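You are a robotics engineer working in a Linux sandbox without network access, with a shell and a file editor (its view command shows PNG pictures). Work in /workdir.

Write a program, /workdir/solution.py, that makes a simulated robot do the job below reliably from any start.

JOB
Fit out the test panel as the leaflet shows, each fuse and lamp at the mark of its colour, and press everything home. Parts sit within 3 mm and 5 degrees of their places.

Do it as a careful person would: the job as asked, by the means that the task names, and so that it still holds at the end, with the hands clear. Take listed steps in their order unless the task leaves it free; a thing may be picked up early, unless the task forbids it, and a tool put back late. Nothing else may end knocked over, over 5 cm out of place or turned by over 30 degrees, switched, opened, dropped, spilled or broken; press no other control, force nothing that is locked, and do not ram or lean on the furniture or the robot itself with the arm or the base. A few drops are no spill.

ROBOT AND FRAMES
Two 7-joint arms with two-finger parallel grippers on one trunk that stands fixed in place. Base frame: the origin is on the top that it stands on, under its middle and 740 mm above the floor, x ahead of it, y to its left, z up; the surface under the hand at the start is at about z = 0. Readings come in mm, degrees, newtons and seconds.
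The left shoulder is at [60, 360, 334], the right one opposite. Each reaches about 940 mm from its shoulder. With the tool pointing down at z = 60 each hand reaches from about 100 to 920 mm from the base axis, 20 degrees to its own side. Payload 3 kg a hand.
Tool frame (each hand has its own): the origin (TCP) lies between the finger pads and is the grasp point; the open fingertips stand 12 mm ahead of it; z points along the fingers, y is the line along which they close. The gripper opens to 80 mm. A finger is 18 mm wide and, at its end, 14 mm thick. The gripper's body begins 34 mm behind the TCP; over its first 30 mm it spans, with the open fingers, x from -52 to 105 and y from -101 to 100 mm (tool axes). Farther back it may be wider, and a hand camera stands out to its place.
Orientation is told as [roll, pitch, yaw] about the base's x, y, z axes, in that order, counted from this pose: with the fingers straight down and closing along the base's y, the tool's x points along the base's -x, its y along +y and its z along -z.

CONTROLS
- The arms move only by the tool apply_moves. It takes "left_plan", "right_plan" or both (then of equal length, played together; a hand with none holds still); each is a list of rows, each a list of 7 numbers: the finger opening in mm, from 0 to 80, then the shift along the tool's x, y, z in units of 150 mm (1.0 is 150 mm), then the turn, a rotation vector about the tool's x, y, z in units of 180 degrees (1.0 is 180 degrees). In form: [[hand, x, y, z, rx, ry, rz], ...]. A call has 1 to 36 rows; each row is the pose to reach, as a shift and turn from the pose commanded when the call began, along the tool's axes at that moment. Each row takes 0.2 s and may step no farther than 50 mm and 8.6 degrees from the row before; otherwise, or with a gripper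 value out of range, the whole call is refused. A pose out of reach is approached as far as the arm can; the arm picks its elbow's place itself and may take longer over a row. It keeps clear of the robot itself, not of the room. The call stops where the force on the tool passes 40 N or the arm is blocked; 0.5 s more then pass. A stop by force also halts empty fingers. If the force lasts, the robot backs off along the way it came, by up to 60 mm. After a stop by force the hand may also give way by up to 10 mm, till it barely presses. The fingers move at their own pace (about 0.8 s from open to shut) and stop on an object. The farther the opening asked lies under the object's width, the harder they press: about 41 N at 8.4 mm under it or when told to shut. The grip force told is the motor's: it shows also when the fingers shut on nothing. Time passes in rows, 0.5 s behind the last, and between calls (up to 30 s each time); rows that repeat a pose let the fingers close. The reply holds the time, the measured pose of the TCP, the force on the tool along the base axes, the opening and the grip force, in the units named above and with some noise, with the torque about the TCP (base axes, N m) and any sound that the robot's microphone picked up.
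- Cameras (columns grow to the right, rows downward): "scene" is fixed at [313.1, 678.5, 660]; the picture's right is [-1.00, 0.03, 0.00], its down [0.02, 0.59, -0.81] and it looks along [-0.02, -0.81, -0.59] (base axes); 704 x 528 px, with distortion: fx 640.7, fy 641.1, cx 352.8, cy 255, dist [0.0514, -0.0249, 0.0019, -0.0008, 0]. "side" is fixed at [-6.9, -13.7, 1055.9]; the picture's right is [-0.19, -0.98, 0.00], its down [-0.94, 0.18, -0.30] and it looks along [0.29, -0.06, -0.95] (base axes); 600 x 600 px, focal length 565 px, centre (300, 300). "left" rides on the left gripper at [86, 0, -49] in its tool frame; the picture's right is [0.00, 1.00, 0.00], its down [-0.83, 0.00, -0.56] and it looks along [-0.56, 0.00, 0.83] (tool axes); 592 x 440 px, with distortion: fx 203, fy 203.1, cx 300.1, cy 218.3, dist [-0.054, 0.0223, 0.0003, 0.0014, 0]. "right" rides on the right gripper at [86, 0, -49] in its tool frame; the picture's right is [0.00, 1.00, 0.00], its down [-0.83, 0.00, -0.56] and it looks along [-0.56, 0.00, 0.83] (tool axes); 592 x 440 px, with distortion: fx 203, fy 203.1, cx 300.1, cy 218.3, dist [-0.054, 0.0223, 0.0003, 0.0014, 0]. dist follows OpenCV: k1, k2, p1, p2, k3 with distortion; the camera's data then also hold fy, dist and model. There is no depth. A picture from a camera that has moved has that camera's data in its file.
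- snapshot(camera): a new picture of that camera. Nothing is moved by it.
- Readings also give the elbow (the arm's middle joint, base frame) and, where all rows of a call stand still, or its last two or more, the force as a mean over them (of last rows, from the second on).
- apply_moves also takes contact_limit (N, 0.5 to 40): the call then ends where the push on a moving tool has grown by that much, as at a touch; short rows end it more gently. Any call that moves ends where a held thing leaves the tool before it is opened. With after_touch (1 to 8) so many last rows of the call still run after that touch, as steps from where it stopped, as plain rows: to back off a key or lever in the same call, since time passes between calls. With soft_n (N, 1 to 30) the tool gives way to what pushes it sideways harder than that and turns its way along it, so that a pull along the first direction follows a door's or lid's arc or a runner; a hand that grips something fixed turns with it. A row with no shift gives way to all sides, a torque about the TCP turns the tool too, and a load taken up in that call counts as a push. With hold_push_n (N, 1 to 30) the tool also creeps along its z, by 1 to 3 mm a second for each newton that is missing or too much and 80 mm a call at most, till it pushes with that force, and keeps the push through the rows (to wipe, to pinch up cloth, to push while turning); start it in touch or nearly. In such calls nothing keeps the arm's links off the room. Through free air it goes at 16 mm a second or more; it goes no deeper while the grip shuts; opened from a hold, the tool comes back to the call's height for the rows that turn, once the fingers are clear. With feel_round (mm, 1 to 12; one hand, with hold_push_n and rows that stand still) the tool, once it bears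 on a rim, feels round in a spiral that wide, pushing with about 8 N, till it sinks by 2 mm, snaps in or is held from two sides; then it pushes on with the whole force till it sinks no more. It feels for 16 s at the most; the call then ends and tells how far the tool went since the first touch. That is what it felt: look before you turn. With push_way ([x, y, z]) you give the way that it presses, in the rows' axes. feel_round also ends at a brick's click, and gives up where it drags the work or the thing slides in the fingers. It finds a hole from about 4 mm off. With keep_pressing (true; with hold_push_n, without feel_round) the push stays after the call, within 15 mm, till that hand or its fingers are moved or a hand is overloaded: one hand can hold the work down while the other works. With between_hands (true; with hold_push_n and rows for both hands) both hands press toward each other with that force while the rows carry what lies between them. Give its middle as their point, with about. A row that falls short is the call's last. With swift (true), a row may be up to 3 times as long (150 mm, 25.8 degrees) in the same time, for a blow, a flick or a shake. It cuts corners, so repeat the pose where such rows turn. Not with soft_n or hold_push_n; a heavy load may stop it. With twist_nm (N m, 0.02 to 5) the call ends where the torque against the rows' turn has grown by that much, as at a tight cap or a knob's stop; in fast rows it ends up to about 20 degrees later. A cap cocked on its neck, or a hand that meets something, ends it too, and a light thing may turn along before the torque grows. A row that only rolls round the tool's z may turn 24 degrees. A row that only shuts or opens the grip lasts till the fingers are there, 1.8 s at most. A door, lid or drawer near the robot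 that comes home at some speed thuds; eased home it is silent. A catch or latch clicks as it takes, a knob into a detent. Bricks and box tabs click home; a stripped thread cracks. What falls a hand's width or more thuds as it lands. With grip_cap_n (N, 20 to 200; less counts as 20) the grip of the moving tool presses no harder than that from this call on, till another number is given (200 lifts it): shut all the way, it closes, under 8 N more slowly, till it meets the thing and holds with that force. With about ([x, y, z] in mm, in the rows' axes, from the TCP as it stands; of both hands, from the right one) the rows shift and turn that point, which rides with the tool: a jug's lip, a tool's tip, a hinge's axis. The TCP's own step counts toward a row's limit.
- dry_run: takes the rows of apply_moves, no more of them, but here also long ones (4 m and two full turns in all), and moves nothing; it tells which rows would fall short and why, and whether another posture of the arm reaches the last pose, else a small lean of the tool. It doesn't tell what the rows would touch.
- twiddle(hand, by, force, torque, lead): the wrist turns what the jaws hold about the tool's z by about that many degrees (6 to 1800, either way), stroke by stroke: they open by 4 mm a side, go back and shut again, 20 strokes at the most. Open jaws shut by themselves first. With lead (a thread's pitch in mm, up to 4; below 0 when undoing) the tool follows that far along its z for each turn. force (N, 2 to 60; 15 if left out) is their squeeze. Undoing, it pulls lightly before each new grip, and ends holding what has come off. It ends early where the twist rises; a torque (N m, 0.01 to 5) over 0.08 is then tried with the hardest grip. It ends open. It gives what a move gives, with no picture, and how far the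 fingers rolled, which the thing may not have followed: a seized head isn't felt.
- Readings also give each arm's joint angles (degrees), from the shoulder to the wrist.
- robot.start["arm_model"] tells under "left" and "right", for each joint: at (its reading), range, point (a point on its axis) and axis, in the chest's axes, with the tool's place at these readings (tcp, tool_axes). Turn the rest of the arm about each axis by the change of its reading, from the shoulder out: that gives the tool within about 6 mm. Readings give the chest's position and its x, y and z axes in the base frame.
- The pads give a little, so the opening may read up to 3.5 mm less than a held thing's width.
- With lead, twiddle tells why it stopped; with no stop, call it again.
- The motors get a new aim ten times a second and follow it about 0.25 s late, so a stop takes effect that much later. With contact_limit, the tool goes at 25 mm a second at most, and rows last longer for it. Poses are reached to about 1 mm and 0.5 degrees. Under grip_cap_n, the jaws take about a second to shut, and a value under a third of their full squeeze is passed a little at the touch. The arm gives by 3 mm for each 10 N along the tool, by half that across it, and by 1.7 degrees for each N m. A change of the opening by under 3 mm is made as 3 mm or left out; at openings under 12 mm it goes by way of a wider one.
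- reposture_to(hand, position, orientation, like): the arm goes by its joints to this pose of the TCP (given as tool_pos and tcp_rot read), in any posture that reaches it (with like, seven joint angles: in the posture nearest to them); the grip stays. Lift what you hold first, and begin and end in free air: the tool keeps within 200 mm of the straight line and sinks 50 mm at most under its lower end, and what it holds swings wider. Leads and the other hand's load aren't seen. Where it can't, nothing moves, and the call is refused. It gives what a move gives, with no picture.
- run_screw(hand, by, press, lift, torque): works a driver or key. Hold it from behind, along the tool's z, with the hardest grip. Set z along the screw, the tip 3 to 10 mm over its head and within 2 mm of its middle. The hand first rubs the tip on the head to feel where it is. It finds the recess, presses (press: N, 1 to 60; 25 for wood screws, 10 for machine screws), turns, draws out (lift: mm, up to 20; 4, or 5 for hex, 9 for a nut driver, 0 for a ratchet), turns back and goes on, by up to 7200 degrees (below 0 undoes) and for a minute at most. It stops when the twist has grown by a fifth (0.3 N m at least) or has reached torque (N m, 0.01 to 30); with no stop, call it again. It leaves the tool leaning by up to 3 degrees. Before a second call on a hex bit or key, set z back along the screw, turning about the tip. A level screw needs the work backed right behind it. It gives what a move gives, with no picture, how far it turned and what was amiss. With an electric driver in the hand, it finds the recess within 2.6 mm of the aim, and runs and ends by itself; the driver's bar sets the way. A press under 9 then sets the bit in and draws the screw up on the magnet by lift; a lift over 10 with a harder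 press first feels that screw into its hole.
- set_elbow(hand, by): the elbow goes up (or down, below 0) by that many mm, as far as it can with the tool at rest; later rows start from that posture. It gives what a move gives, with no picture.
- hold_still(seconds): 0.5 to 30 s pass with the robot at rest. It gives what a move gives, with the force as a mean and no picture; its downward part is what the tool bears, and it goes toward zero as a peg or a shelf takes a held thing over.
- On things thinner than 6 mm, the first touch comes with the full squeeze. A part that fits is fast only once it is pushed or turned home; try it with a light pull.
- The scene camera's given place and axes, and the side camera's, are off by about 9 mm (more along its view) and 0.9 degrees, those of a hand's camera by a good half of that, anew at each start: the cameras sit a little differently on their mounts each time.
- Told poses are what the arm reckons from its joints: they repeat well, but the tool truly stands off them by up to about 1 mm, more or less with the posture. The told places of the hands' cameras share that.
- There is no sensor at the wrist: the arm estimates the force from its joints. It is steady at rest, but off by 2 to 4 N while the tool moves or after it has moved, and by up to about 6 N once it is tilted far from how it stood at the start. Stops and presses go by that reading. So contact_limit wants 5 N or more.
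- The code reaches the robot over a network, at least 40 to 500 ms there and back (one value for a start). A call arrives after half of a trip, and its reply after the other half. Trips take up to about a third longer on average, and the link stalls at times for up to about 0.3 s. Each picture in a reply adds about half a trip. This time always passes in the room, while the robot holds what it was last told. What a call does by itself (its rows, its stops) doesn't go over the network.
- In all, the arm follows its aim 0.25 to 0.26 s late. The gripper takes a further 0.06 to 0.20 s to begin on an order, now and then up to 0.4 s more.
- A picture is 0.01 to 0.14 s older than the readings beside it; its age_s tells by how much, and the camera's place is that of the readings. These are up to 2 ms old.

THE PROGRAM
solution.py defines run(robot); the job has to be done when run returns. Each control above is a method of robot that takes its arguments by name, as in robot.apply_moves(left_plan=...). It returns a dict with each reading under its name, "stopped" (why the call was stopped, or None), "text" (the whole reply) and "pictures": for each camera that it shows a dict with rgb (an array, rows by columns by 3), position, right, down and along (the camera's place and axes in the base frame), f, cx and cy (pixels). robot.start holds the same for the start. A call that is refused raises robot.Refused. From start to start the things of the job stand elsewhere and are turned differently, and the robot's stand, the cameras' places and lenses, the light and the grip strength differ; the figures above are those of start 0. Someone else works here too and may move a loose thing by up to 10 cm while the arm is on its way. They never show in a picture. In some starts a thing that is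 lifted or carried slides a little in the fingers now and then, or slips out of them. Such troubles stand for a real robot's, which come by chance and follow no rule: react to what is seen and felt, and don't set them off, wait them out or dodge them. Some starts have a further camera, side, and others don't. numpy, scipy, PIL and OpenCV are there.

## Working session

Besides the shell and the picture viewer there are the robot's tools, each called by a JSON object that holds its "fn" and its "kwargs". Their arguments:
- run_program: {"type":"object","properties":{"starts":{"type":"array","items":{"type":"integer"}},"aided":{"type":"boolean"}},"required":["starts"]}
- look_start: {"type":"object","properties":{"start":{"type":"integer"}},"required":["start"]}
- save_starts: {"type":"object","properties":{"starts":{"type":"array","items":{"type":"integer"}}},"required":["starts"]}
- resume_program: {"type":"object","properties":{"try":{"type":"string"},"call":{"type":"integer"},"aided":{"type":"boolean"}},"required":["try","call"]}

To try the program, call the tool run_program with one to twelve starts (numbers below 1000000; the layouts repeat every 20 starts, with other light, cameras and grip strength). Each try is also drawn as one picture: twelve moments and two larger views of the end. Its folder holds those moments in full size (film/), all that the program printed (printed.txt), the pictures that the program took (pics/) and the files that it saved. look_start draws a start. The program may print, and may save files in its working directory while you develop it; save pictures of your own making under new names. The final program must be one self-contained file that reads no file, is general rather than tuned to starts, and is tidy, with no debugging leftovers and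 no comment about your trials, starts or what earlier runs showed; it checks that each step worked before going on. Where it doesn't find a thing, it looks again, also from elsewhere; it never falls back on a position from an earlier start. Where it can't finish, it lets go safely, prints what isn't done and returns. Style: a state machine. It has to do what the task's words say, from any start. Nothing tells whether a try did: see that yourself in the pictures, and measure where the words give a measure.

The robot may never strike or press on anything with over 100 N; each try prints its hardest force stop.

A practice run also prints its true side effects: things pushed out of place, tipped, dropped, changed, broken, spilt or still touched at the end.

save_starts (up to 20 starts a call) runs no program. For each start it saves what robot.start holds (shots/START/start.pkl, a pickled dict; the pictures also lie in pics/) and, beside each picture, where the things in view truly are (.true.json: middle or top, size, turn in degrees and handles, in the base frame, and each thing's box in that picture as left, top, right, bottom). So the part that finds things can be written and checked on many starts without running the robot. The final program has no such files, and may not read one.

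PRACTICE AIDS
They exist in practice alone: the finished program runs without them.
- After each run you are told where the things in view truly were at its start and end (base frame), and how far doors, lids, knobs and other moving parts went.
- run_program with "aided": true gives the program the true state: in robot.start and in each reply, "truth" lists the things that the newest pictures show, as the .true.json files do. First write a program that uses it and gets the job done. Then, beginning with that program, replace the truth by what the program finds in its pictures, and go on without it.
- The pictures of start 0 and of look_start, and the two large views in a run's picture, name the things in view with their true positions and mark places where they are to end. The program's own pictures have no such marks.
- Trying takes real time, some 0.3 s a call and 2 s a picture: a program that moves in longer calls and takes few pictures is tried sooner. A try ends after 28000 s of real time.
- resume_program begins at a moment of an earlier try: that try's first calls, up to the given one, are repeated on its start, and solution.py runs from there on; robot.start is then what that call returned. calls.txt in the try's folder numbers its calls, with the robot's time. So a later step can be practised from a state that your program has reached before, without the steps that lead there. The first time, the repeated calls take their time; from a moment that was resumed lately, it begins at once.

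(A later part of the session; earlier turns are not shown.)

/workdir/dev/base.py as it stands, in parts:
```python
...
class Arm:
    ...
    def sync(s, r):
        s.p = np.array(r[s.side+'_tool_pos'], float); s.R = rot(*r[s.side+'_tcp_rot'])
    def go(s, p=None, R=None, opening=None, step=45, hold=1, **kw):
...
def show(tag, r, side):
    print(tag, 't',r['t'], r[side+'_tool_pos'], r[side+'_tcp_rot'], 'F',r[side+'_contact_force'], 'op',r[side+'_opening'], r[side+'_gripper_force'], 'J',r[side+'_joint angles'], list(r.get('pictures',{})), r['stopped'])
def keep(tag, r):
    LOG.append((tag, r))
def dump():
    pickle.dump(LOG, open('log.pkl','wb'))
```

View /workdir/pics/e1_L5.png

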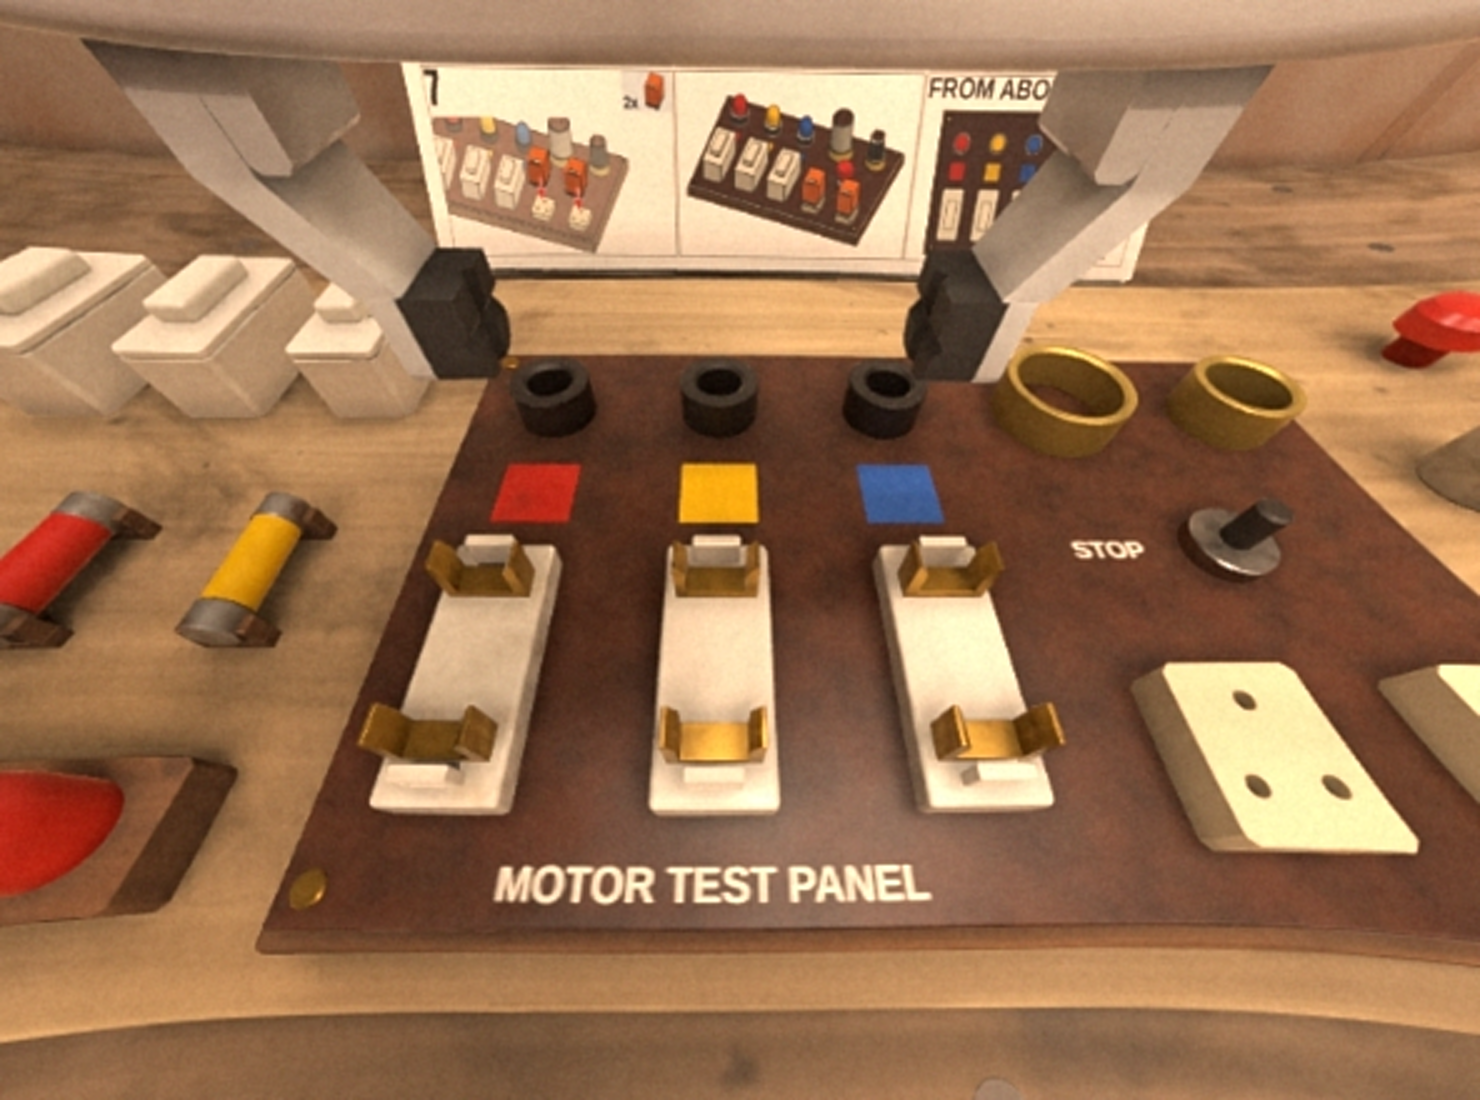

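View /workdir/pics/e1_L2.png

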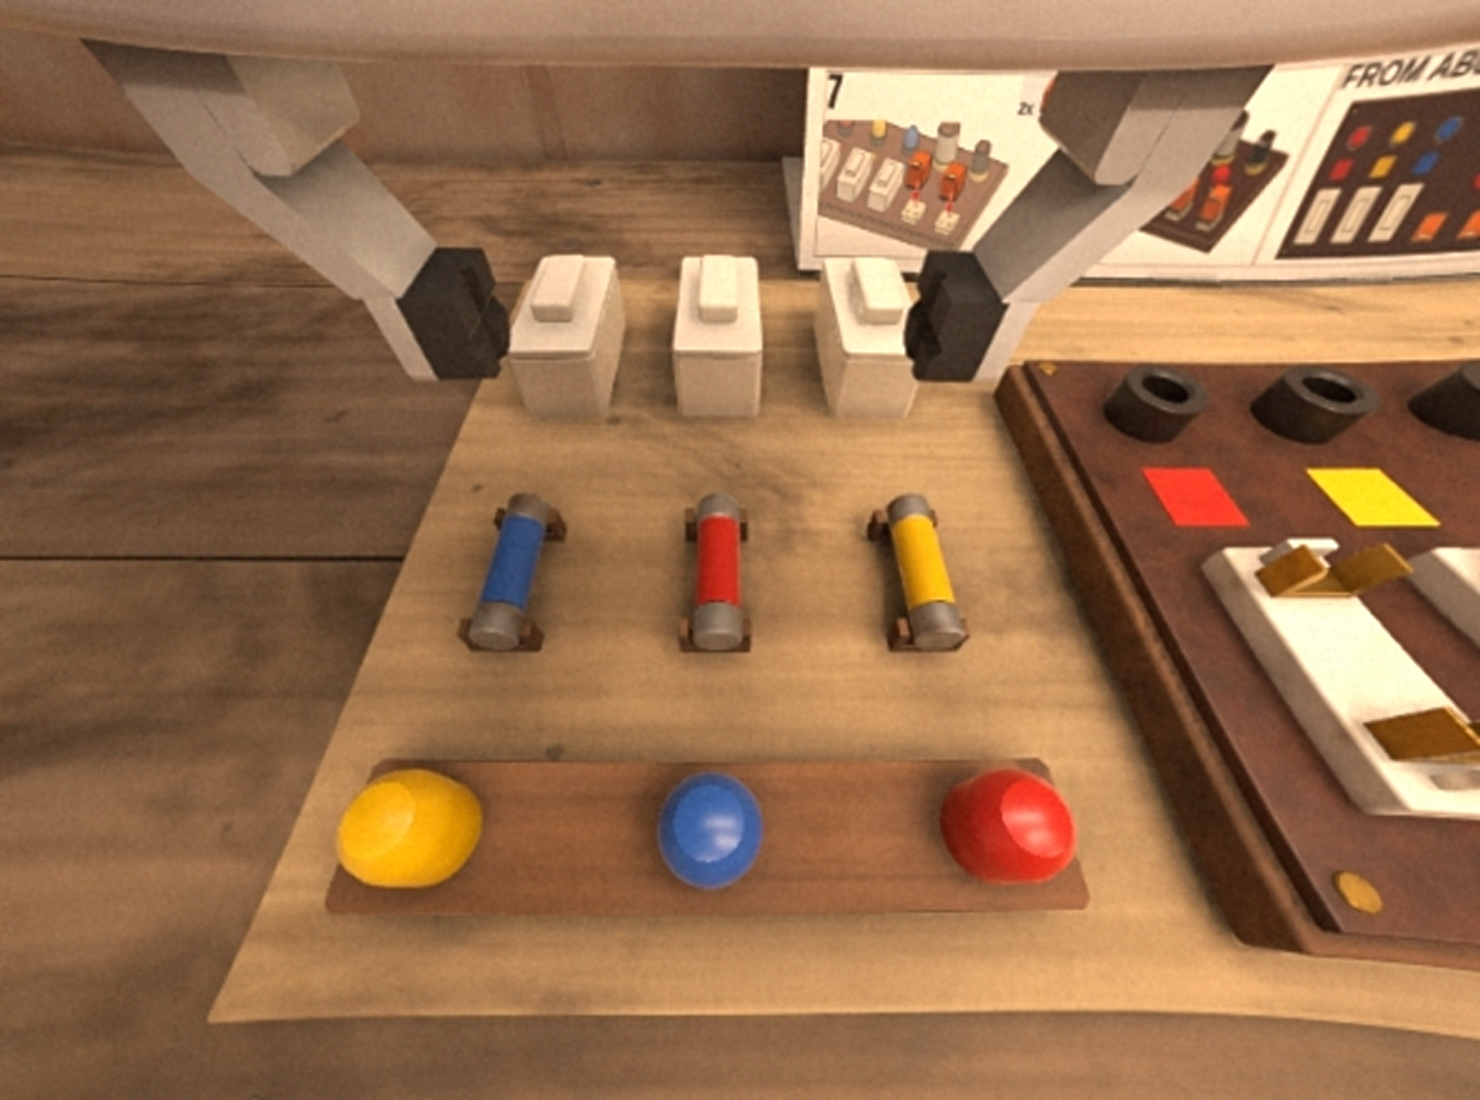

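View /workdir/pics/e1_L7.png

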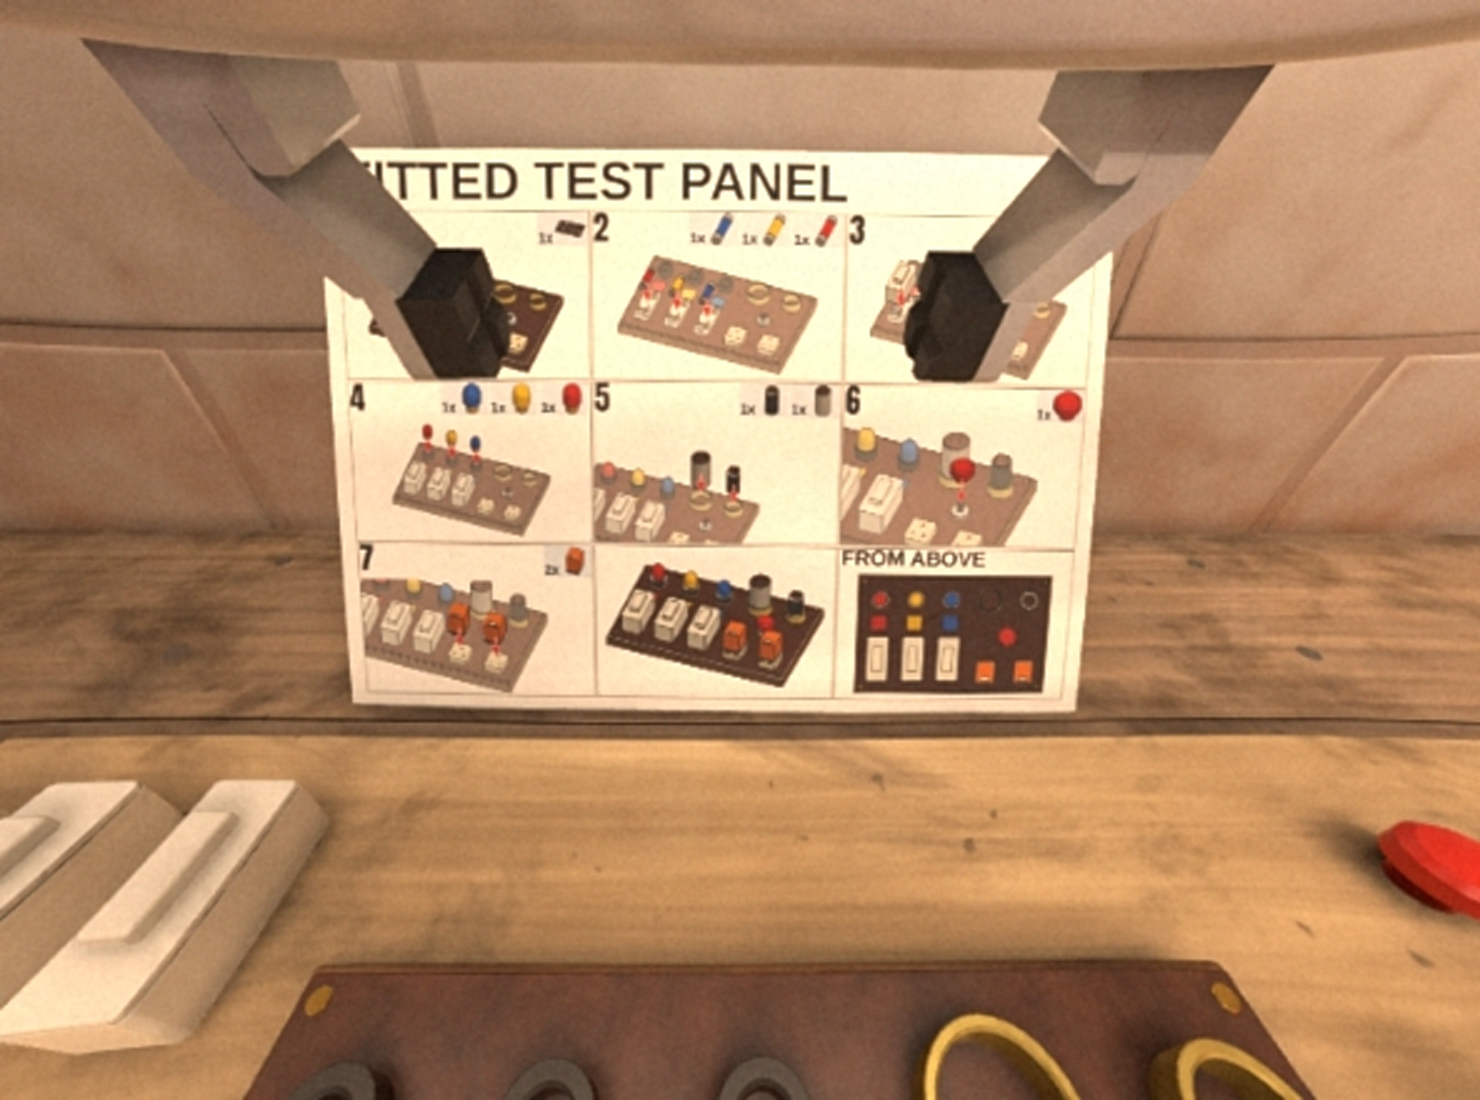

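View /workdir/pics/e1_R2.png

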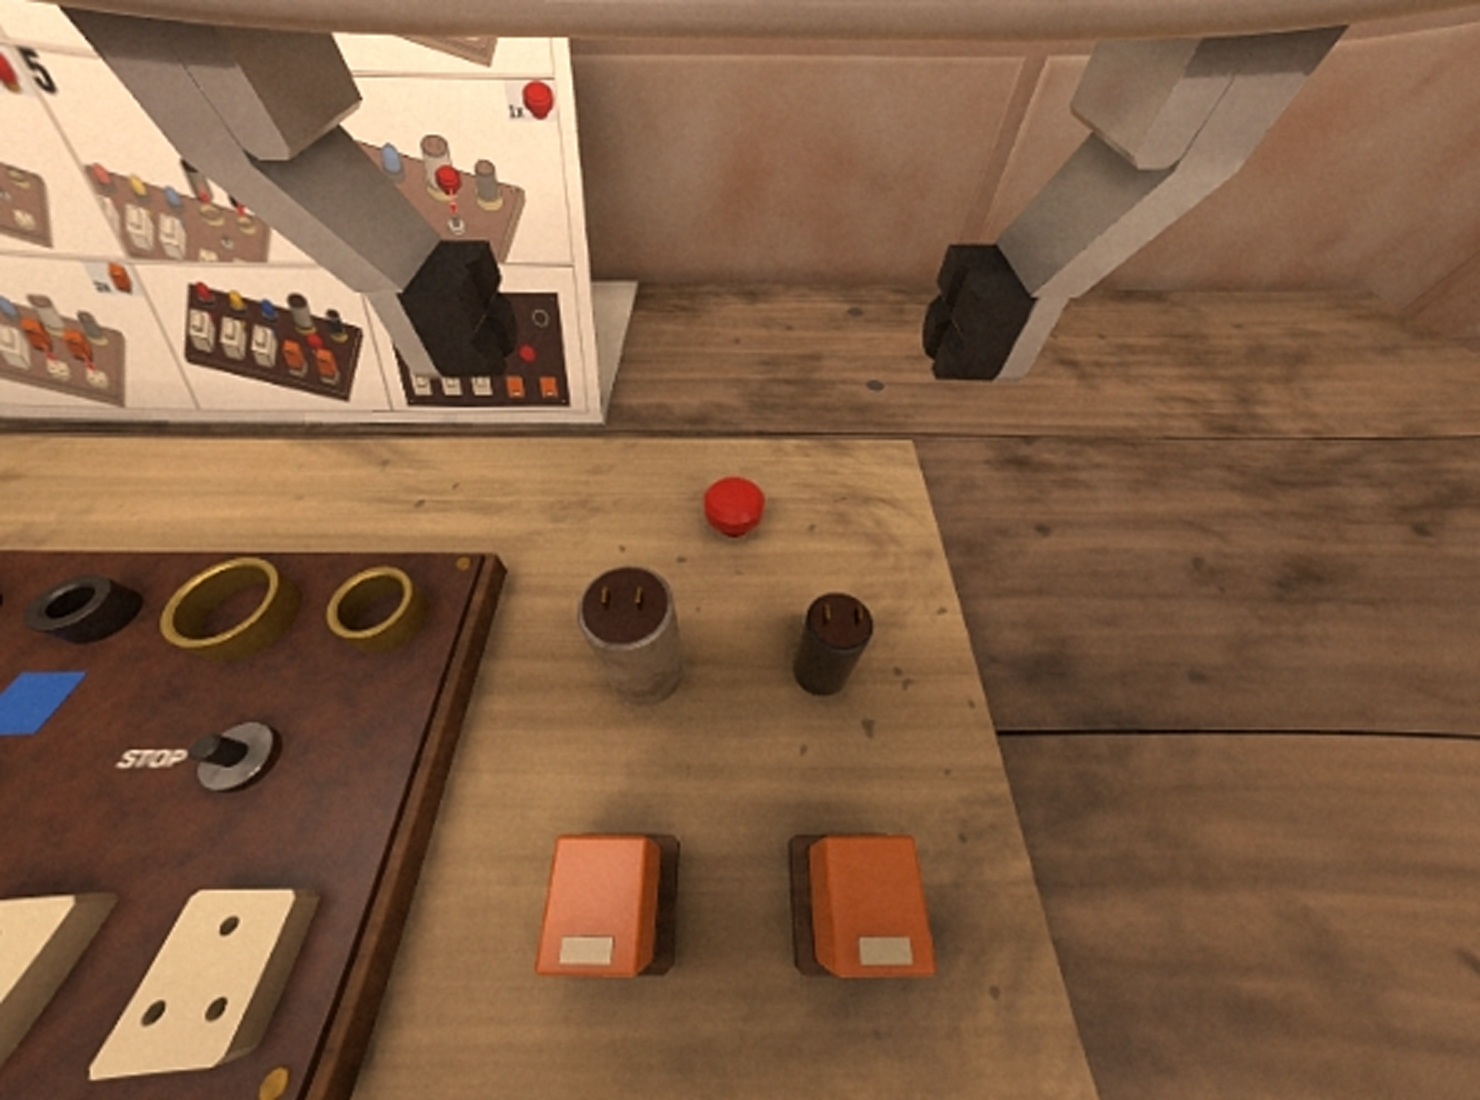

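View /workdir/pics/e1_R5.png

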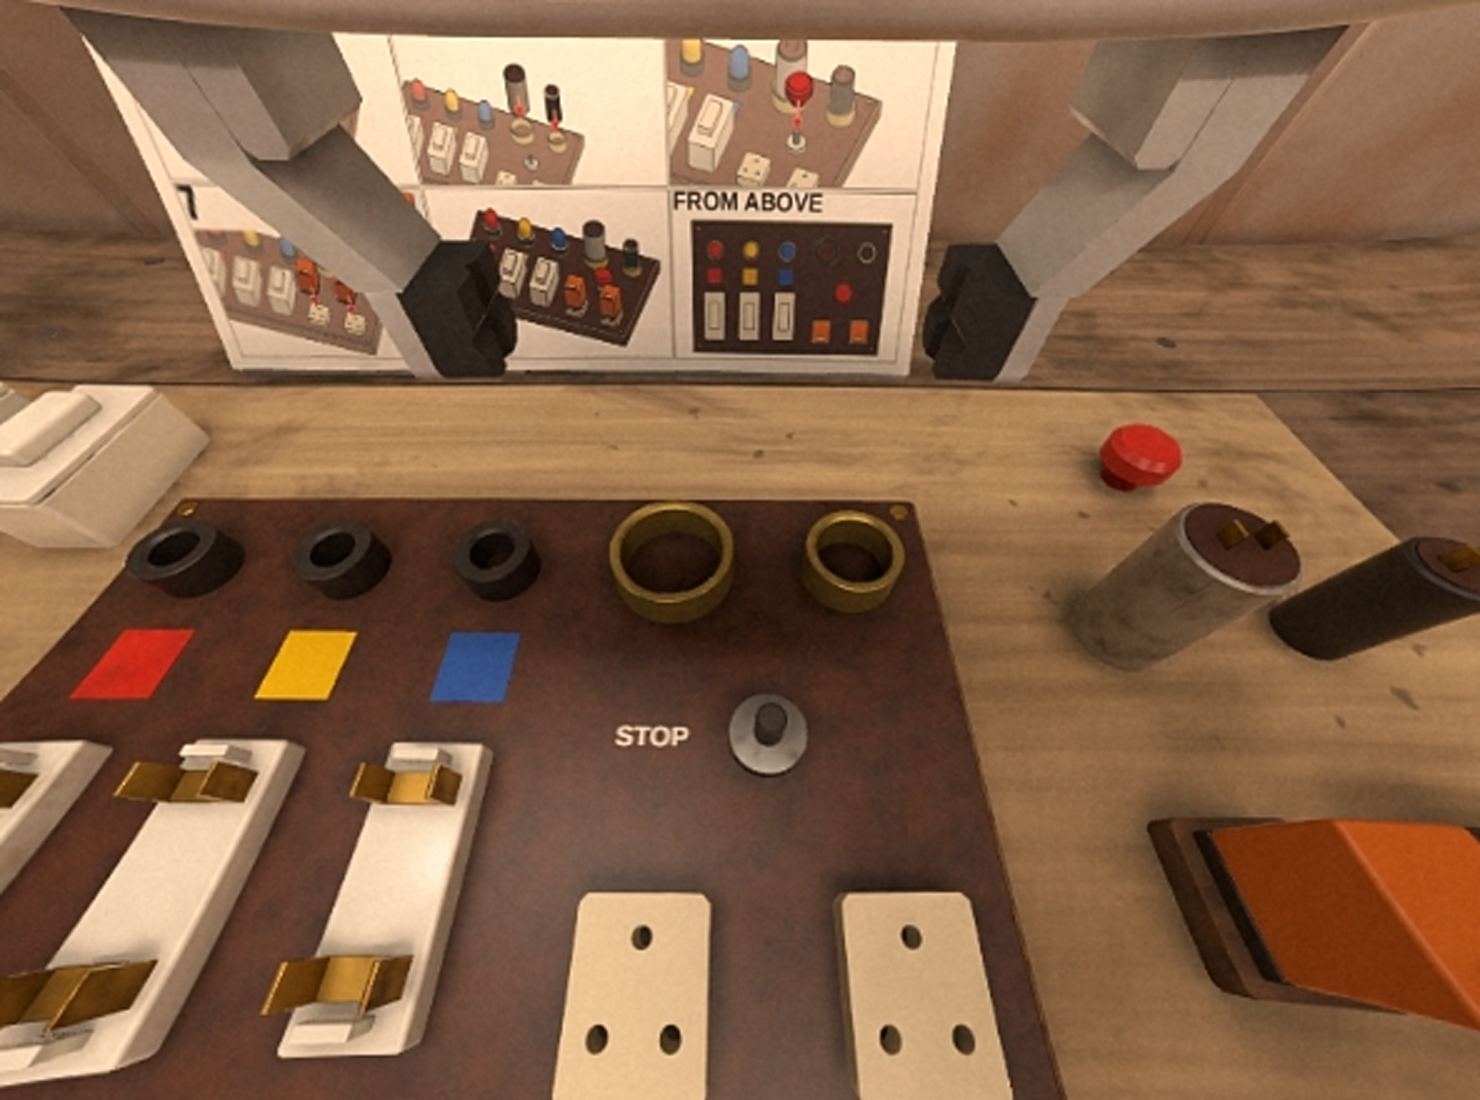

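```bash
cd /workdir; cat > dev/kin.py <<'EOF'
import numpy as np, pickle
from scipy.spatial.transform import Rotation as Rot
from scipy.optimize import least_squares
DOWN=np.diag([-1.,1,-1])
def rot(r=0,p=0,y=0): return Rot.from_euler('xyz',[r,p,y],degrees=True).as_matrix()@DOWN
st=pickle.load(open('/workdir/shots/0/start.pkl','rb'))
def fk(side,q,pts=False):
    m=st['arm_model'][side]
    R=np.eye(3);t=np.zeros(3);P=[]
    for i in range(7):
        a=np.array(m['axis'][i]);a/=np.linalg.norm(a);p=np.array(m['point'][i])
        P.append(R@p+t+[0,0,334])
        Ri=Rot.from_rotvec(a*np.radians(q[i]-m['at'][i])).as_matrix()
        t=t+R@(p-Ri@p);R=R@Ri
    out=R@np.array(m['tcp'])+t+[0,0,334], R@np.array(m['tool_axes']).T
    return out+(np.array(P),) if pts else out
def ik(side,p,R,q0,margin=0,w=0.0):
    m=st['arm_model'][side];rg=np.array(m['range'])
    def f(q):
        pp,RR=fk(side,q)
        return np.r_[pp-p,Rot.from_matrix(R.T@RR).as_rotvec()*200,w*(q-q0)]
    s=least_squares(f,np.clip(q0,rg[:,0]+margin+.01,rg[:,1]-margin-.01),bounds=(rg[:,0]+margin,rg[:,1]-margin),max_nfev=100)
    return s.x,np.linalg.norm(s.fun[:6])
if __name__=='__main__':
    print(fk('right',[40.4, -65.2, -62.6, 173.8, -60.2, 68.2, 34.5]))
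    rng=np.random.default_rng(0)
    for p,pitch in [((235,-355,55),0),((235,-435,55),0),((235,-355,55),15),((235,-355,55),25),((235,-355,110),25),((325,-355,60),0),((225,-235,80),0),((225,-235,80),25)]:
        print(p,pitch)
        sols=[]
        for k in range(25):
            rg=np.array(st['arm_model']['right']['range'])
            q,e=ik('right',np.array(p),rot(0,pitch,0),rng.uniform(rg[:,0],rg[:,1]) if k else np.array([0,0,0,150,0,30,0.]),margin=2)
            if e<0.5: sols.append(q)
        for q in sols[:6]: print('   ',q.round(0),fk('right',q,True)[2][[3,4]].round(0).tolist())
EOF
python3 dev/kin.py
```

```text
(array([ 320.47889681, -390.20569499,  189.24622429]), array([[-9.99999568e-01,  5.49133168e-04, -9.50111326e-04],
       [ 5.48805305e-04,  9.99999908e-01,  3.76766918e-04],
       [ 9.50268136e-04,  3.76395324e-04, -9.99999528e-01]]))
(235, -355, 55) 0
    [  17.    7.  -38.  172. -125.   -5.  104.] [[171.0, -379.0, 641.0], [256.0, -440.0, 262.0]]
    [  17.    7.  -38.  172. -125.   -5.  104.] [[171.0, -379.0, 641.0], [256.0, -440.0, 262.0]]
    [  17.    7.  -38.  172. -125.   -5.  104.] [[171.0, -379.0, 641.0], [256.0, -440.0, 262.0]]
    [   8.    9.  -15.  165. -160.   -7. -207.] [[190.0, -364.0, 634.0], [313.0, -395.0, 262.0]]
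    [   7.    9.  -14.  164. -162.   -7. -204.] [[191.0, -363.0, 633.0], [315.0, -391.0, 262.0]]
    [   7.    9.  -14.  164. -162.   -7. -204.] [[191.0, -363.0, 633.0], [315.0, -391.0, 262.0]]
(235, -435, 55) 0
    [   4.    8.  -50.  172. -114.   -7.   69.] [[161.0, -417.0, 639.0], [203.0, -517.0, 262.0]]
    [   2.    8.  -48.  171. -117.   -7.   73.] [[164.0, -417.0, 638.0], [209.0, -519.0, 262.0]]
    [   4.    8.  -50.  172. -114.   -7.   69.] [[161.0, -417.0, 639.0], [203.0, -517.0, 262.0]]
    [   4.    8.  -50.  172. -114.   -7.   69.] [[161.0, -417.0, 639.0], [203.0, -517.0, 262.0]]
    [   4.    8.  -50.  172. -114.   -7.   69.] [[161.0, -417.0, 639.0], [203.0, -517.0, 262.0]]
    [   4.    8.  -50.  172. -114.   -7.   69.] [[161.0, -417.0, 639.0], [203.0, -517.0, 262.0]]
(235, -355, 55) 15
    [ -45.   29.   57.  159.  131.  -29. -120.] [[246.0, -449.0, 587.0], [332.0, -279.0, 243.0]]
    [ -45.   30.   57.  159.  131.  -29. -120.] [[246.0, -449.0, 587.0], [331.0, -279.0, 243.0]]
    [ -41.   27.   53.  158.  136.  -27. -126.] [[246.0, -435.0, 592.0], [338.0, -284.0, 242.0]]
    [-129.  -32.  119.  160. -126.  -31.  117.] [[243.0, -251.0, 582.0], [327.0, -434.0, 245.0]]
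(235, -355, 55) 25
    [111.  46. -80. 172.  68.  61. -43.] [[53.0, -111.0, 545.0], [264.0, -295.0, 270.0]]
    [-115.   74.   75.  170.  -81.   87.   52.] [[2.0, -675.0, 399.0], [273.0, -424.0, 266.0]]
    [117.  74. -76. 170.  82.  88. -50.] [[-10.0, -48.0, 401.0], [271.0, -288.0, 267.0]]
    [  63.  -83. -106.  170.  -85.   95.   53.] [[-14.0, -678.0, 353.0], [274.0, -425.0, 265.0]]
    [122.  91. -73. 170.  88. 104. -51.] [[-38.0, -50.0, 306.0], [272.0, -287.0, 266.0]]
    [-108.   46.   79.  172.  -68.   61.   45.] [[61.0, -613.0, 541.0], [266.0, -417.0, 269.0]]
(235, -355, 110) 25
    [-58. -84.  92. 172.  72. 100. -50.] [[-38.0, -50.0, 367.0], [271.0, -287.0, 321.0]]
    [ 59. -97. -96. 171. -76. 111.  55.] [[-30.0, -671.0, 288.0], [277.0, -427.0, 319.0]]
    [123.  97. -85. 171.  76. 112. -53.] [[-41.0, -53.0, 288.0], [275.0, -284.0, 320.0]]
    [-58. -85.  92. 172.  72. 101. -50.] [[-39.0, -50.0, 359.0], [272.0, -287.0, 321.0]]
    [-58. -84.  92. 172.  72. 100. -50.] [[-38.0, -50.0, 365.0], [271.0, -287.0, 321.0]]
    [122.  84. -88. 172.  72. 100. -50.] [[-38.0, -50.0, 365.0], [271.0, -287.0, 321.0]]
(325, -355, 60) 0
    [-85.  10.  66. 172. -67.  10.  47.] [[143.0, -441.0, 639.0], [265.0, -420.0, 267.0]]
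    [-85.  10.  66. 172. -67.  10.  47.] [[143.0, -440.0, 640.0], [265.0, -420.0, 267.0]]
    [-112.   61.   77.  170.  -97.   59.   57.] [[30.0, -654.0, 473.0], [277.0, -428.0, 267.0]]
    [  90.  -13. -110.  171.  -72.   13.   51.] [[137.0, -460.0, 635.0], [269.0, -423.0, 267.0]]
    [-108.   47.   78.  169.  -92.   45.   58.] [[63.0, -615.0, 539.0], [278.0, -429.0, 267.0]]
    [-58. -90. 107. 171. 107.  87. -49.] [[-42.0, -51.0, 311.0], [268.0, -288.0, 267.0]]
(225, -235, 80) 0
    [  71.    8.  -41.  160. -159.  -15. -170.] [[146.0, -278.0, 638.0], [312.0, -220.0, 287.0]]
    [  73.    8.  -44.  160. -157.  -15. -173.] [[145.0, -277.0, 638.0], [312.0, -224.0, 287.0]]
    [-31.  20.  86. 168. 116. -22. -64.] [[198.0, -348.0, 630.0], [186.0, -156.0, 287.0]]
    [   8.    8.   36.  160.  162.  -15. -119.] [[161.0, -298.0, 638.0], [268.0, -158.0, 287.0]]
    [  95.   12.  -73.  164. -135.  -17. -201.] [[130.0, -261.0, 637.0], [307.0, -266.0, 287.0]]
(225, -235, 80) 25
    [-34. -22.  77. 172.  51.  50.  -9.] [[19.0, -236.0, 633.0], [234.0, -222.0, 304.0]]
    [ 144.   26. -100.  171.   55.   53.  -11.] [[5.0, -218.0, 623.0], [234.0, -218.0, 304.0]]
    [-85.  56.  82. 170. -63.  62.  68.] [[165.0, -620.0, 501.0], [283.0, -317.0, 281.0]]
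    [-34. -22.  77. 172.  51.  50.  -9.] [[20.0, -236.0, 634.0], [234.0, -222.0, 304.0]]
    [139.  58. -88. 169.  74.  81. -23.] [[-91.0, -122.0, 500.0], [239.0, -200.0, 302.0]]
    [139.  54. -88. 169.  73.  78. -22.] [[-83.0, -129.0, 516.0], [239.0, -201.0, 302.0]]
```

```bash
cd /workdir; cat > dev/k2.py <<'EOF'
from kin import *
rg=np.array(st['arm_model']['right']['range'])
def best(side,p,R,q0):
    # maximise the margin to joint limits
    def f(q):
        pp,RR=fk(side,q)
        m=np.minimum(q-rg[:,0],rg[:,1]-q)
        return np.r_[pp-p,Rot.from_matrix(R.T@RR).as_rotvec()*200,3/np.maximum(m,.1)**1, 0.001*(q-q0)]
    s=least_squares(f,np.clip(q0,rg[:,0]+1,rg[:,1]-1),bounds=(rg[:,0],rg[:,1]),max_nfev=300)
    return s.x,np.linalg.norm(s.fun[:6])
for name,yaw,q0 in [('A',0,[0,10,20,163,150,-10,-140]),('B',180,[10,10,-20,165,-145,-10,-20]),('C',180,[0,10,20,163,145,-10,20])]:
    print(name)
    for p in [(235,-435,55),(235,-435,120),(235,-435,150),(235,-355,55),(235,-355,120),(235,-355,150),(225,-235,75),(225,-235,150),(225,-175,75),(225,-175,150),(325,-355,60),(325,-435,60),(410,-395,30),(345,-180,140),(280,-205,120)]:
        q,e=best('right',np.array(p),rot(0,0,yaw),np.array(q0,float))
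        print('  ',p,q.round(0),round(e,2))
EOF
cd dev; python3 k2.py
```

```text
A
   (235, -435, 55) [ -37.   10.   27.  164.  146.   -8. -157.] 0.0
   (235, -435, 120) [  52.  -13.  -64.  165.  150.  -24. -164.] 0.0
   (235, -435, 150) [  31.  -15.  -45.  164.  158.  -29. -173.] 0.06
   (235, -355, 55) [  -8.    9.   23.  166.  150.   -7. -135.] 0.01
   (235, -355, 120) [  67.  -13.  -54.  167.  153.  -23. -141.] 0.01
   (235, -355, 150) [  50.  -17.  -39.  166.  158.  -29. -147.] 0.05
   (225, -235, 75) [ -6.  10.  55. 162. 144. -15. -96.] 0.0
   (225, -235, 150) [  98.  -14.  -52.  161.  158.  -30. -114.] 0.07
   (225, -175, 75) [  9.  15.  50. 155. 141. -19. -85.] 0.0
   (225, -175, 150) [ -46.   10.  101.  153.  159.  -31. -107.] 0.22
   (325, -355, 60) [ -28.   19.   40.  152.  138.  -18. -129.] 0.0
   (325, -435, 60) [ -45.   20.   39.  150.  139.  -19. -148.] 0.0
   (410, -395, 30) [ -24.   31.   26.  133.  144.  -23. -147.] 0.0
   (345, -180, 140) [  -3.   14.   40.  137.  162.  -32. -128.] 4.78
   (280, -205, 120) [ -23.   13.   66.  150.  153.  -27. -114.] 0.02
B
   (235, -435, 55) [ -10.   10.  -27.  164. -147.   -8.  -69.] 0.0
   (235, -435, 120) [  82.   13. -116.  165. -150.  -24.  -63.] 0.0
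   (235, -435, 150) [ 103.   15. -135.  164. -157.  -29.  -53.] 0.06
   (235, -355, 55) [  11.    9.  -23.  166. -150.   -7.  -41.] 0.01
   (235, -355, 120) [ -63.  -13.   54.  167. -153.  -23.  -36.] 0.01
   (235, -355, 150) [ -47.  -17.   39.  166. -158.  -29.  -30.] 0.05
   (225, -235, 75) [  80.   10.  -55.  162. -145.  -15.   -9.] 0.0
   (225, -235, 150) [ -24.  -14.   52.  161. -158.  -30.    8.] 0.07
   (225, -175, 75) [  87.   15.  -50.  155. -141.  -19.    1.] 0.0
   (225, -175, 150) [ -37.  -10.   79.  153. -159.  -31.   23.] 0.22
   (325, -355, 60) [  30.   18.  -40.  152. -139.  -18.  -48.] 0.0
   (325, -435, 60) [  13.   20.  -39.  150. -140.  -19.  -63.] 0.0
   (410, -395, 30) [  12.   31.  -26.  133. -144.  -23.  -44.] 0.0
   (345, -180, 140) [  67.   14.  -40.  137. -162.  -32.   13.] 4.78
   (280, -205, 120) [  93.   13.  -66.  150. -153.  -27.    4.] 0.02
C
   (235, -435, 55) [-37.  10.  27. 164. 147.  -8.  23.] 0.0
   (235, -435, 120) [ 52. -13. -64. 165. 151. -24.  16.] 0.0
   (235, -435, 150) [ 31. -15. -45. 164. 158. -29.   7.] 0.06
   (235, -355, 55) [ -8.   9.  23. 166. 150.  -7.  44.] 0.0
   (235, -355, 120) [ 67. -13. -54. 167. 153. -23.  39.] 0.01
   (235, -355, 150) [ 50. -17. -39. 166. 158. -29.  33.] 0.05
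   (225, -235, 75) [ -5.  10.  54. 162. 145. -15.  82.] 0.0
   (225, -235, 150) [-82.  14. 128. 161. 158. -30.  66.] 0.07
   (225, -175, 75) [ 12.  15.  46. 155. 144. -18.  92.] 0.0
   (225, -175, 150) [-46.  10. 101. 153. 159. -31.  73.] 0.22
   (325, -355, 60) [-28.  18.  39. 152. 139. -18.  50.] 0.0
   (325, -435, 60) [-44.  20.  39. 150. 140. -19.  31.] 0.0
   (410, -395, 30) [-24.  31.  26. 133. 144. -23.  33.] 0.0
   (345, -180, 140) [ -3.  14.  40. 137. 162. -32.  52.] 4.79
   (280, -205, 120) [-23.  13.  66. 150. 153. -27.  66.] 0.02
```

```bash
cd /workdir; cat > dev/e2.py <<'EOF'
def run(robot):
    L=Arm(robot,'left'); R=Arm(robot,'right')
    def dry(A,pts):
        rows=[]
        for p,rr in pts:
            rows.append([40.0,*[float(v) for v in A.R.T@(np.array(p)-A.p)/150],*[float(v) for v in Rot.from_matrix(A.R.T@rot(*rr)).as_rotvec(degrees=True)/180]])
        try:
            r=robot.dry_run(**{A.side+'_plan':rows}); print('DRY',pts,'->',{k:v for k,v in r.items() if k not in('truth','pictures')})
        except robot.Refused as e: print('DRY refused',e)
    def look(A,tag,p,rr=(0,0,0)):
        r=A.go(p,rot(*rr),hold=2); show(tag,r,A.side)
        if np.linalg.norm(np.array(r[A.side+'_tool_pos'])-A.p)>2: print(r['text']); A.sync(r)
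        s=robot.snapshot(camera=A.side); r['pictures']=s['pictures']
        keep(tag,r); return r
    r=look(R,'R0',[400,-395,200]); print(r['text']); print(r.keys())
    z=(0,0,0)
    dry(R,[([330,-395,130],z),([235,-435,130],z),([235,-435,55],z)])
    dry(R,[([330,-395,130],z),([235,-355,130],z),([235,-355,55],z)])
    dry(R,[([330,-235,150],z),([225,-235,150],z),([225,-235,75],z)])
    dry(R,[([330,-235,150],z),([225,-175,150],z),([225,-175,75],z)])
    dry(R,[([340,-355,150],z),([325,-355,130],z),([325,-355,60],z)])
    dry(R,[([340,-435,150],z),([325,-435,130],z),([325,-435,60],z)])
    dry(L,[([400,0,200],z),([235,-355,130],z),([235,-355,55],z)])
    for name,yaw,q in [('A',0,[-20,5,25,163,152,-24,-150]),('B',180,[10,8,-25,163,-152,-24,-45])]:
        try:
            r=robot.reposture_to(hand='right',position=[260,-395,130],orientation=[0,0,yaw],like=q); show(name,r,'right'); R.sync(r)
        except robot.Refused as e:
            print('refused',name,e); continue
        z=(0,0,yaw)
        dry(R,[([235,-435,130],z),([235,-435,55],z),([235,-435,130],z),([235,-355,130],z),([235,-355,55],z),([235,-355,130],z),([225,-235,140],z),([225,-235,75],z),([225,-235,140],z),([225,-175,140],z),([225,-175,75],z)])
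        look(R,name+'1',[235,-435,130],z)
        look(R,name+'2',[235,-355,100],z)
        look(R,name+'3',[235,-355,140],z)
        look(R,name+'4',[225,-235,140],z)
        look(R,name+'5',[225,-235,80],z)
        look(R,name+'6',[225,-175,80],z)
        look(R,name+'7',[225,-175,140],z)
        keep(name+'scene',robot.snapshot(camera='scene'))
        look(R,name+'8',[260,-395,130],z)
    dump()
EOF
cat dev/base.py dev/e2.py > solution.py
```

```text
(no output)
```

{"fn": "run_program", "kwargs": {"starts": [0]}}

```text
start 0: the program ran to its end; ended at 39 s after 47 calls; force stops 0; side effects: none; picture: runs/004_start0/film.png
truly, at the start (base frame, mm): big can capacitor middle [325.0, -355.0, 47.0], turned -90.0 degrees; small can capacitor middle [325.0, -435.0, 41.0], turned -90.0 degrees; red fuse middle [280.0, 159.0, 24.0], turned -90.0 degrees; yellow fuse middle [280.0, 94.0, 24.0], turned -90.0 degrees; blue fuse middle [280.0, 224.0, 24.0], turned -90.0 degrees; porcelain fuse cover middle [400.0, 225.0, 33.0], turned -90.0 degrees; porcelain fuse cover middle [400.0, 160.0, 33.0], turned -90.0 degrees; porcelain fuse cover middle [400.0, 95.0, 33.0], turned -90.0 degrees; red pilot lamp middle [205.0, 95.0, 31.0], turned -90.0 degrees; yellow pilot lamp middle [205.0, 225.0, 31.0], turned -90.0 degrees; blue pilot lamp middle [205.0, 160.0, 31.0], turned -90.0 degrees; mushroom knob middle [410.0, -395.0, 25.0], turned -90.0 degrees; plug-in relay middle [235.0, -355.0, 40.0], turned -90.0 degrees; plug-in relay middle [235.0, -435.0, 40.0], turned -90.0 degrees; test panel leaflet middle [599.0, -98.0, 133.0], turned -91.0 degrees; panel parts board middle [325.0, -120.0, 13.0], turned -90.0 degrees
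truly, at the end (base frame, mm): big can capacitor middle [325.0, -355.0, 47.0], turned -90.0 degrees; small can capacitor middle [325.0, -435.0, 41.0], turned -90.0 degrees; red fuse middle [280.0, 159.0, 24.0], turned -90.0 degrees; yellow fuse middle [280.0, 94.0, 24.0], turned -90.0 degrees; blue fuse middle [280.0, 224.0, 24.0], turned -90.0 degrees; porcelain fuse cover middle [400.0, 225.0, 33.0], turned -90.0 degrees; porcelain fuse cover middle [400.0, 160.0, 33.0], turned -90.0 degrees; porcelain fuse cover middle [400.0, 95.0, 33.0], turned -90.0 degrees; red pilot lamp middle [205.0, 95.0, 31.0], turned -90.0 degrees; yellow pilot lamp middle [205.0, 225.0, 31.0], turned -90.0 degrees; blue pilot lamp middle [205.0, 160.0, 31.0], turned -90.0 degrees; mushroom knob middle [410.0, -395.0, 25.0], turned -90.0 degrees; plug-in relay middle [235.0, -355.0, 40.0], turned -90.0 degrees; plug-in relay middle [235.0, -435.0, 40.0], turned -90.0 degrees; test panel middle [280.0, -120.0, 36.0], turned -90.0 degrees; panel parts board middle [325.0, -120.0, 13.0], turned -90.0 degrees
(0, 0, 180)), ([225, -175, 140], (0, 0, 180)), ([225, -175, 75], (0, 0, 180))] -> {'stopped': None, 'text': "right hand would fall short: row 2, 3, 4, 5, 6 (row 2: the arm would meet the robot's body; short by 56.0 mm and 0.0 degrees; another posture of the arm reaches the last pose)", 'right hand would fall short': "row 2, 3, 4, 5, 6 (row 2: the arm would meet the robot's body; short by 56.0 mm and 0.0 degrees; another posture of the arm reaches the last pose)"}
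B1 t 26.6 [234.7, -434.5, 129.5] [-0.1, 0.1, 179.7] F [-0.5, 0.2, -0.9] op 80.0 0.0 J [87.9, 14.3, -122.5, 164.9, -151.0, -25.8, -61.6] [] None
B2 t 28.0 [234.6, -405.2, 118.9] [0.0, 0.1, 179.6] F [-1.0, -0.4, -0.7] op 80.0 0.0 J [104.4, 9.7, -127.8, 165.5, -158.8, -21.8, -43.2] [] None
t: 28.0
left_tool_pos: [543.3, 157.2, 265.8]
left_tcp_rot: [0.0, 0.0, -0.1]
left_contact_force: [0.0, 1.2, 0.3]
left_moment: [-0.09, -0.01, 0.16]
left_opening: 80.0
left_gripper_force: 0.1
left_joint angles: [18.2, 0.5, 4.6, 128.3, -0.1, 51.2, 22.8]
left_elbow: [139.1, 327.0, 649.0]
right_tool_pos: [234.6, -405.2, 118.9]
right_tcp_rot: [0.0, 0.1, 179.6]
right_contact_force: [-1.0, -0.4, -0.7]
right_moment: [0.07, -0.34, 0.08]
right_opening: 80.0
right_gripper_force: 0.0
right_joint angles: [104.4, 9.7, -127.8, 165.5, -158.8, -21.8, -43.2]
right_elbow: [121.9, -339.9, 654.1]
right hand out of reach, approached as far as the arm can: row 1 (row 1: the arm would meet the robot's body; short by 11.0 mm and 0.0 degrees)
right joints allow a turn about the tool's z of: [0.0, -40.0]
chest position: [-0.1, -0.1, 333.9]
chest axes: [[1.0, 0.0, 0.0], [0.0, 1.0, 0.0], [0.0, 0.0, 1.0]]
B3 t 29.8 [234.6, -354.7, 139.6] [0.0, 0.1, -179.9] F [-1.5, 0.6, -0.4] op 80.0 0.0 J [127.0, 16.4, -136.2, 167.1, -154.6, -27.1, -33.3] [] None
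B4 t 31.6 [223.6, -235.1, 139.1] [0.1, 0.1, -179.9] F [0.1, 0.0, 0.7] op 80.0 0.1 J [139.4, 19.3, -115.1, 163.2, -143.7, -30.3, -9.3] [] None
B5 t 33.2 [224.1, -234.5, 79.7] [0.0, 0.1, -179.9] F [-1.1, -0.6, 0.0] op 80.0 0.0 J [97.7, 13.1, -75.5, 164.8, -132.5, -17.2, -23.7] [] None
B6 t 34.8 [223.9, -175.0, 79.2] [0.1, 0.1, -179.9] F [-2.5, -0.7, 0.9] op 80.0 0.1 J [103.7, 20.0, -68.9, 158.6, -125.6, -23.0, -16.2] [] None
B7 t 36.3 [223.8, -175.1, 139.2] [0.0, 0.1, -179.9] F [-0.3, 0.4, 0.2] op 80.0 0.0 J [133.4, 20.6, -97.2, 156.1, -140.4, -33.0, 0.9] [] None
B8 t 38.6 [260.0, -394.8, 129.8] [0.0, 0.1, -179.9] F [-0.4, 0.7, -0.2] op 80.0 0.2 J [103.6, 9.4, -120.9, 161.3, -160.5, -24.8, -35.6] [] None
```

```bash
cd /workdir; cut -c1-520 runs/004_start0/printed.txt | sed "s/'right hand would fall short.*//" | head -75 | grep -v "^left_\|^chest"
```

```text
R0 t 2.2 [399.9, -394.8, 200.4] [0.0, 0.0, 0.0] F [1.3, 1.6, -0.3] op 80.0 0.0 J [-1.8, -23.4, -4.7, 164.9, -3.0, 38.5, -3.7] [] None
t: 2.2
right_tool_pos: [399.9, -394.8, 200.4]
right_tcp_rot: [0.0, 0.0, 0.0]
right_contact_force: [1.3, 1.6, -0.3]
right_mean force: [0.59, 1.35, -0.7]
right_moment: [-0.08, 0.01, 0.04]
right_opening: 80.0
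right_gripper_force: 0.0
right_joint angles: [-1.8, -23.4, -4.7, 164.9, -3.0, 38.5, -3.7]
right_elbow: [9.9, -365.0, 657.1]
right joints allow a turn about the tool's z of: [170.0, -250.0]
dict_keys(['stopped', 'text', 't', 'left_tool_pos', 'left_tcp_rot', 'left_contact_force', 'left_mean force', 'left_moment', 'left_opening', 'left_gripper_force', 'left_joint angles', 'left_elbow', 'right_tool_pos', 'right_tcp_rot', 'right_contact_force', 'right_mean force', 'right_moment', 'right_opening', 'right_gripper_force', 'right_joint angles', 'right_elbow', "right joints allow a turn about the tool's z of", 'chest position', 'chest axes', 'pictures'])
DRY [([330, -395, 130], (0, 0, 0)), ([235, -435, 130], (0, 0, 0)), ([235, -435, 55], (0, 0, 0))] -> {'stopped': None, 'text': 
DRY [([330, -395, 130], (0, 0, 0)), ([235, -355, 130], (0, 0, 0)), ([235, -355, 55], (0, 0, 0))] -> {'stopped': None, 'text': "right hand would fall short: row 2, 3 (row 2: the arm would meet the robot's body; short by 95.0 mm and 0.0 degrees; no clear posture reaches the last pose from here; it does with the tool turned by [0.0, 30.0, 0.0] degrees about the base axes)", 
DRY [([330, -235, 150], (0, 0, 0)), ([225, -235, 150], (0, 0, 0)), ([225, -235, 75], (0, 0, 0))] -> {'stopped': None, 'text': 
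DRY [([330, -235, 150], (0, 0, 0)), ([225, -175, 150], (0, 0, 0)), ([225, -175, 75], (0, 0, 0))] -> {'stopped': None, 'text': 
DRY [([340, -355, 150], (0, 0, 0)), ([325, -355, 130], (0, 0, 0)), ([325, -355, 60], (0, 0, 0))] -> {'stopped': None, 'text': 'every row is in reach', 'every row is in reach': ''}
DRY [([340, -435, 150], (0, 0, 0)), ([325, -435, 130], (0, 0, 0)), ([325, -435, 60], (0, 0, 0))] -> {'stopped': None, 'text': 'every row is in reach', 'every row is in reach': ''}
DRY [([400, 0, 200], (0, 0, 0)), ([235, -355, 130], (0, 0, 0)), ([235, -355, 55], (0, 0, 0))] -> {'stopped': None, 'text': 'left hand would fall short: row 2, 3 (row 2: the arm would meet the other arm; short by 154.0 mm and 0.0 degrees; no clear posture reaches the last pose from here; it does with the tool turned by [-21.0, 21.0, 0.0] degrees about the base axes)', 'left hand would fall short': 'row 2, 3 (row 2: the arm would meet the other arm; short by 154.0 mm and 0.0 degrees; no clear posture reaches the last
A t 7.0 [260.1, -395.2, 129.9] [0.0, -0.2, -0.1] F [0.3, 0.8, -1.4] op 80.0 0.0 J [-105.6, 22.9, 111.0, 165.7, 134.6, -30.8, -132.0] [] None
DRY [([235, -435, 130], (0, 0, 0)), ([235, -435, 55], (0, 0, 0)), ([235, -435, 130], (0, 0, 0)), ([235, -355, 130], (0, 0, 0)), ([235, -355, 55], (0, 0, 0)), ([235, -355, 130], (0, 0, 0)), ([225, -235, 140], (0, 0, 0)), ([225, -235, 75], (0, 0, 0)), ([225, -235, 140], (0, 0, 0)), ([225, -175, 140], (0, 0, 0)), ([225, -175, 75], (0, 0, 0))] -> {'stopped': None, 'text': "right hand would fall short: row 2, 3, 5, 6 (row 2: the arm would meet the robot's body; short by 56.0 mm and 0.0 degrees; another posture of the ar
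A1 t 9.1 [235.1, -434.7, 130.4] [0.0, 0.3, -0.1] F [-1.0, -1.4, -1.0] op 80.0 0.0 J [-126.8, 18.5, 117.5, 165.9, 143.3, -28.1, -154.5] [] None
A2 t 10.6 [234.5, -391.5, 113.4] [-0.1, 0.3, 0.0] F [-0.4, 0.9, 0.1] op 80.0 0.2 J [-126.4, 8.2, 124.7, 165.6, 160.0, -20.5, -162.6] [] None
t: 10.6
right_tool_pos: [234.5, -391.5, 113.4]
right_tcp_rot: [-0.1, 0.3, 0.0]
right_contact_force: [-0.4, 0.9, 0.1]
right_moment: [-0.04, -0.1, -0.04]
right_opening: 80.0
right_gripper_force: 0.2
right_joint angles: [-126.4, 8.2, 124.7, 165.6, 160.0, -20.5, -162.6]
right_elbow: [114.9, -398.9, 654.0]
right hand out of reach, approached as far as the arm can: row 2 (row 2: the arm would meet the robot's body; short by 39.0 mm and 0.0 degrees)
right joints allow a turn about the tool's z of: [60.0, 0.0]
A3 t 11.6 [234.6, -390.2, 114.7] [0.0, 0.3, -0.1] F [-0.5, 0.9, -0.2] op 80.0 0.0 J [-126.6, 8.6, 125.2, 165.7, 159.8, -20.8, -162.0] [] None
t: 11.6
right_tool_pos: [234.6, -390.2, 114.7]
right_tcp_rot: [0.0, 0.3, -0.1]
right_contact_force: [-0.5, 0.9, -0.2]
right_moment: [-0.04, -0.25, -0.01]
right_opening: 80.0
right_gripper_force: 0.0
right_joint angles: [-126.6, 8.6, 125.2, 165.7, 159.8, -20.8, -162.0]
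right_elbow: [113.9, -401.1, 654.0]
right hand out of reach, approached as far as the arm can: row 1 (row 1: the arm would meet the robot's body; short by 21.0 mm and 0.0 degrees)
```

View /workdir/runs/004_start0/film.png

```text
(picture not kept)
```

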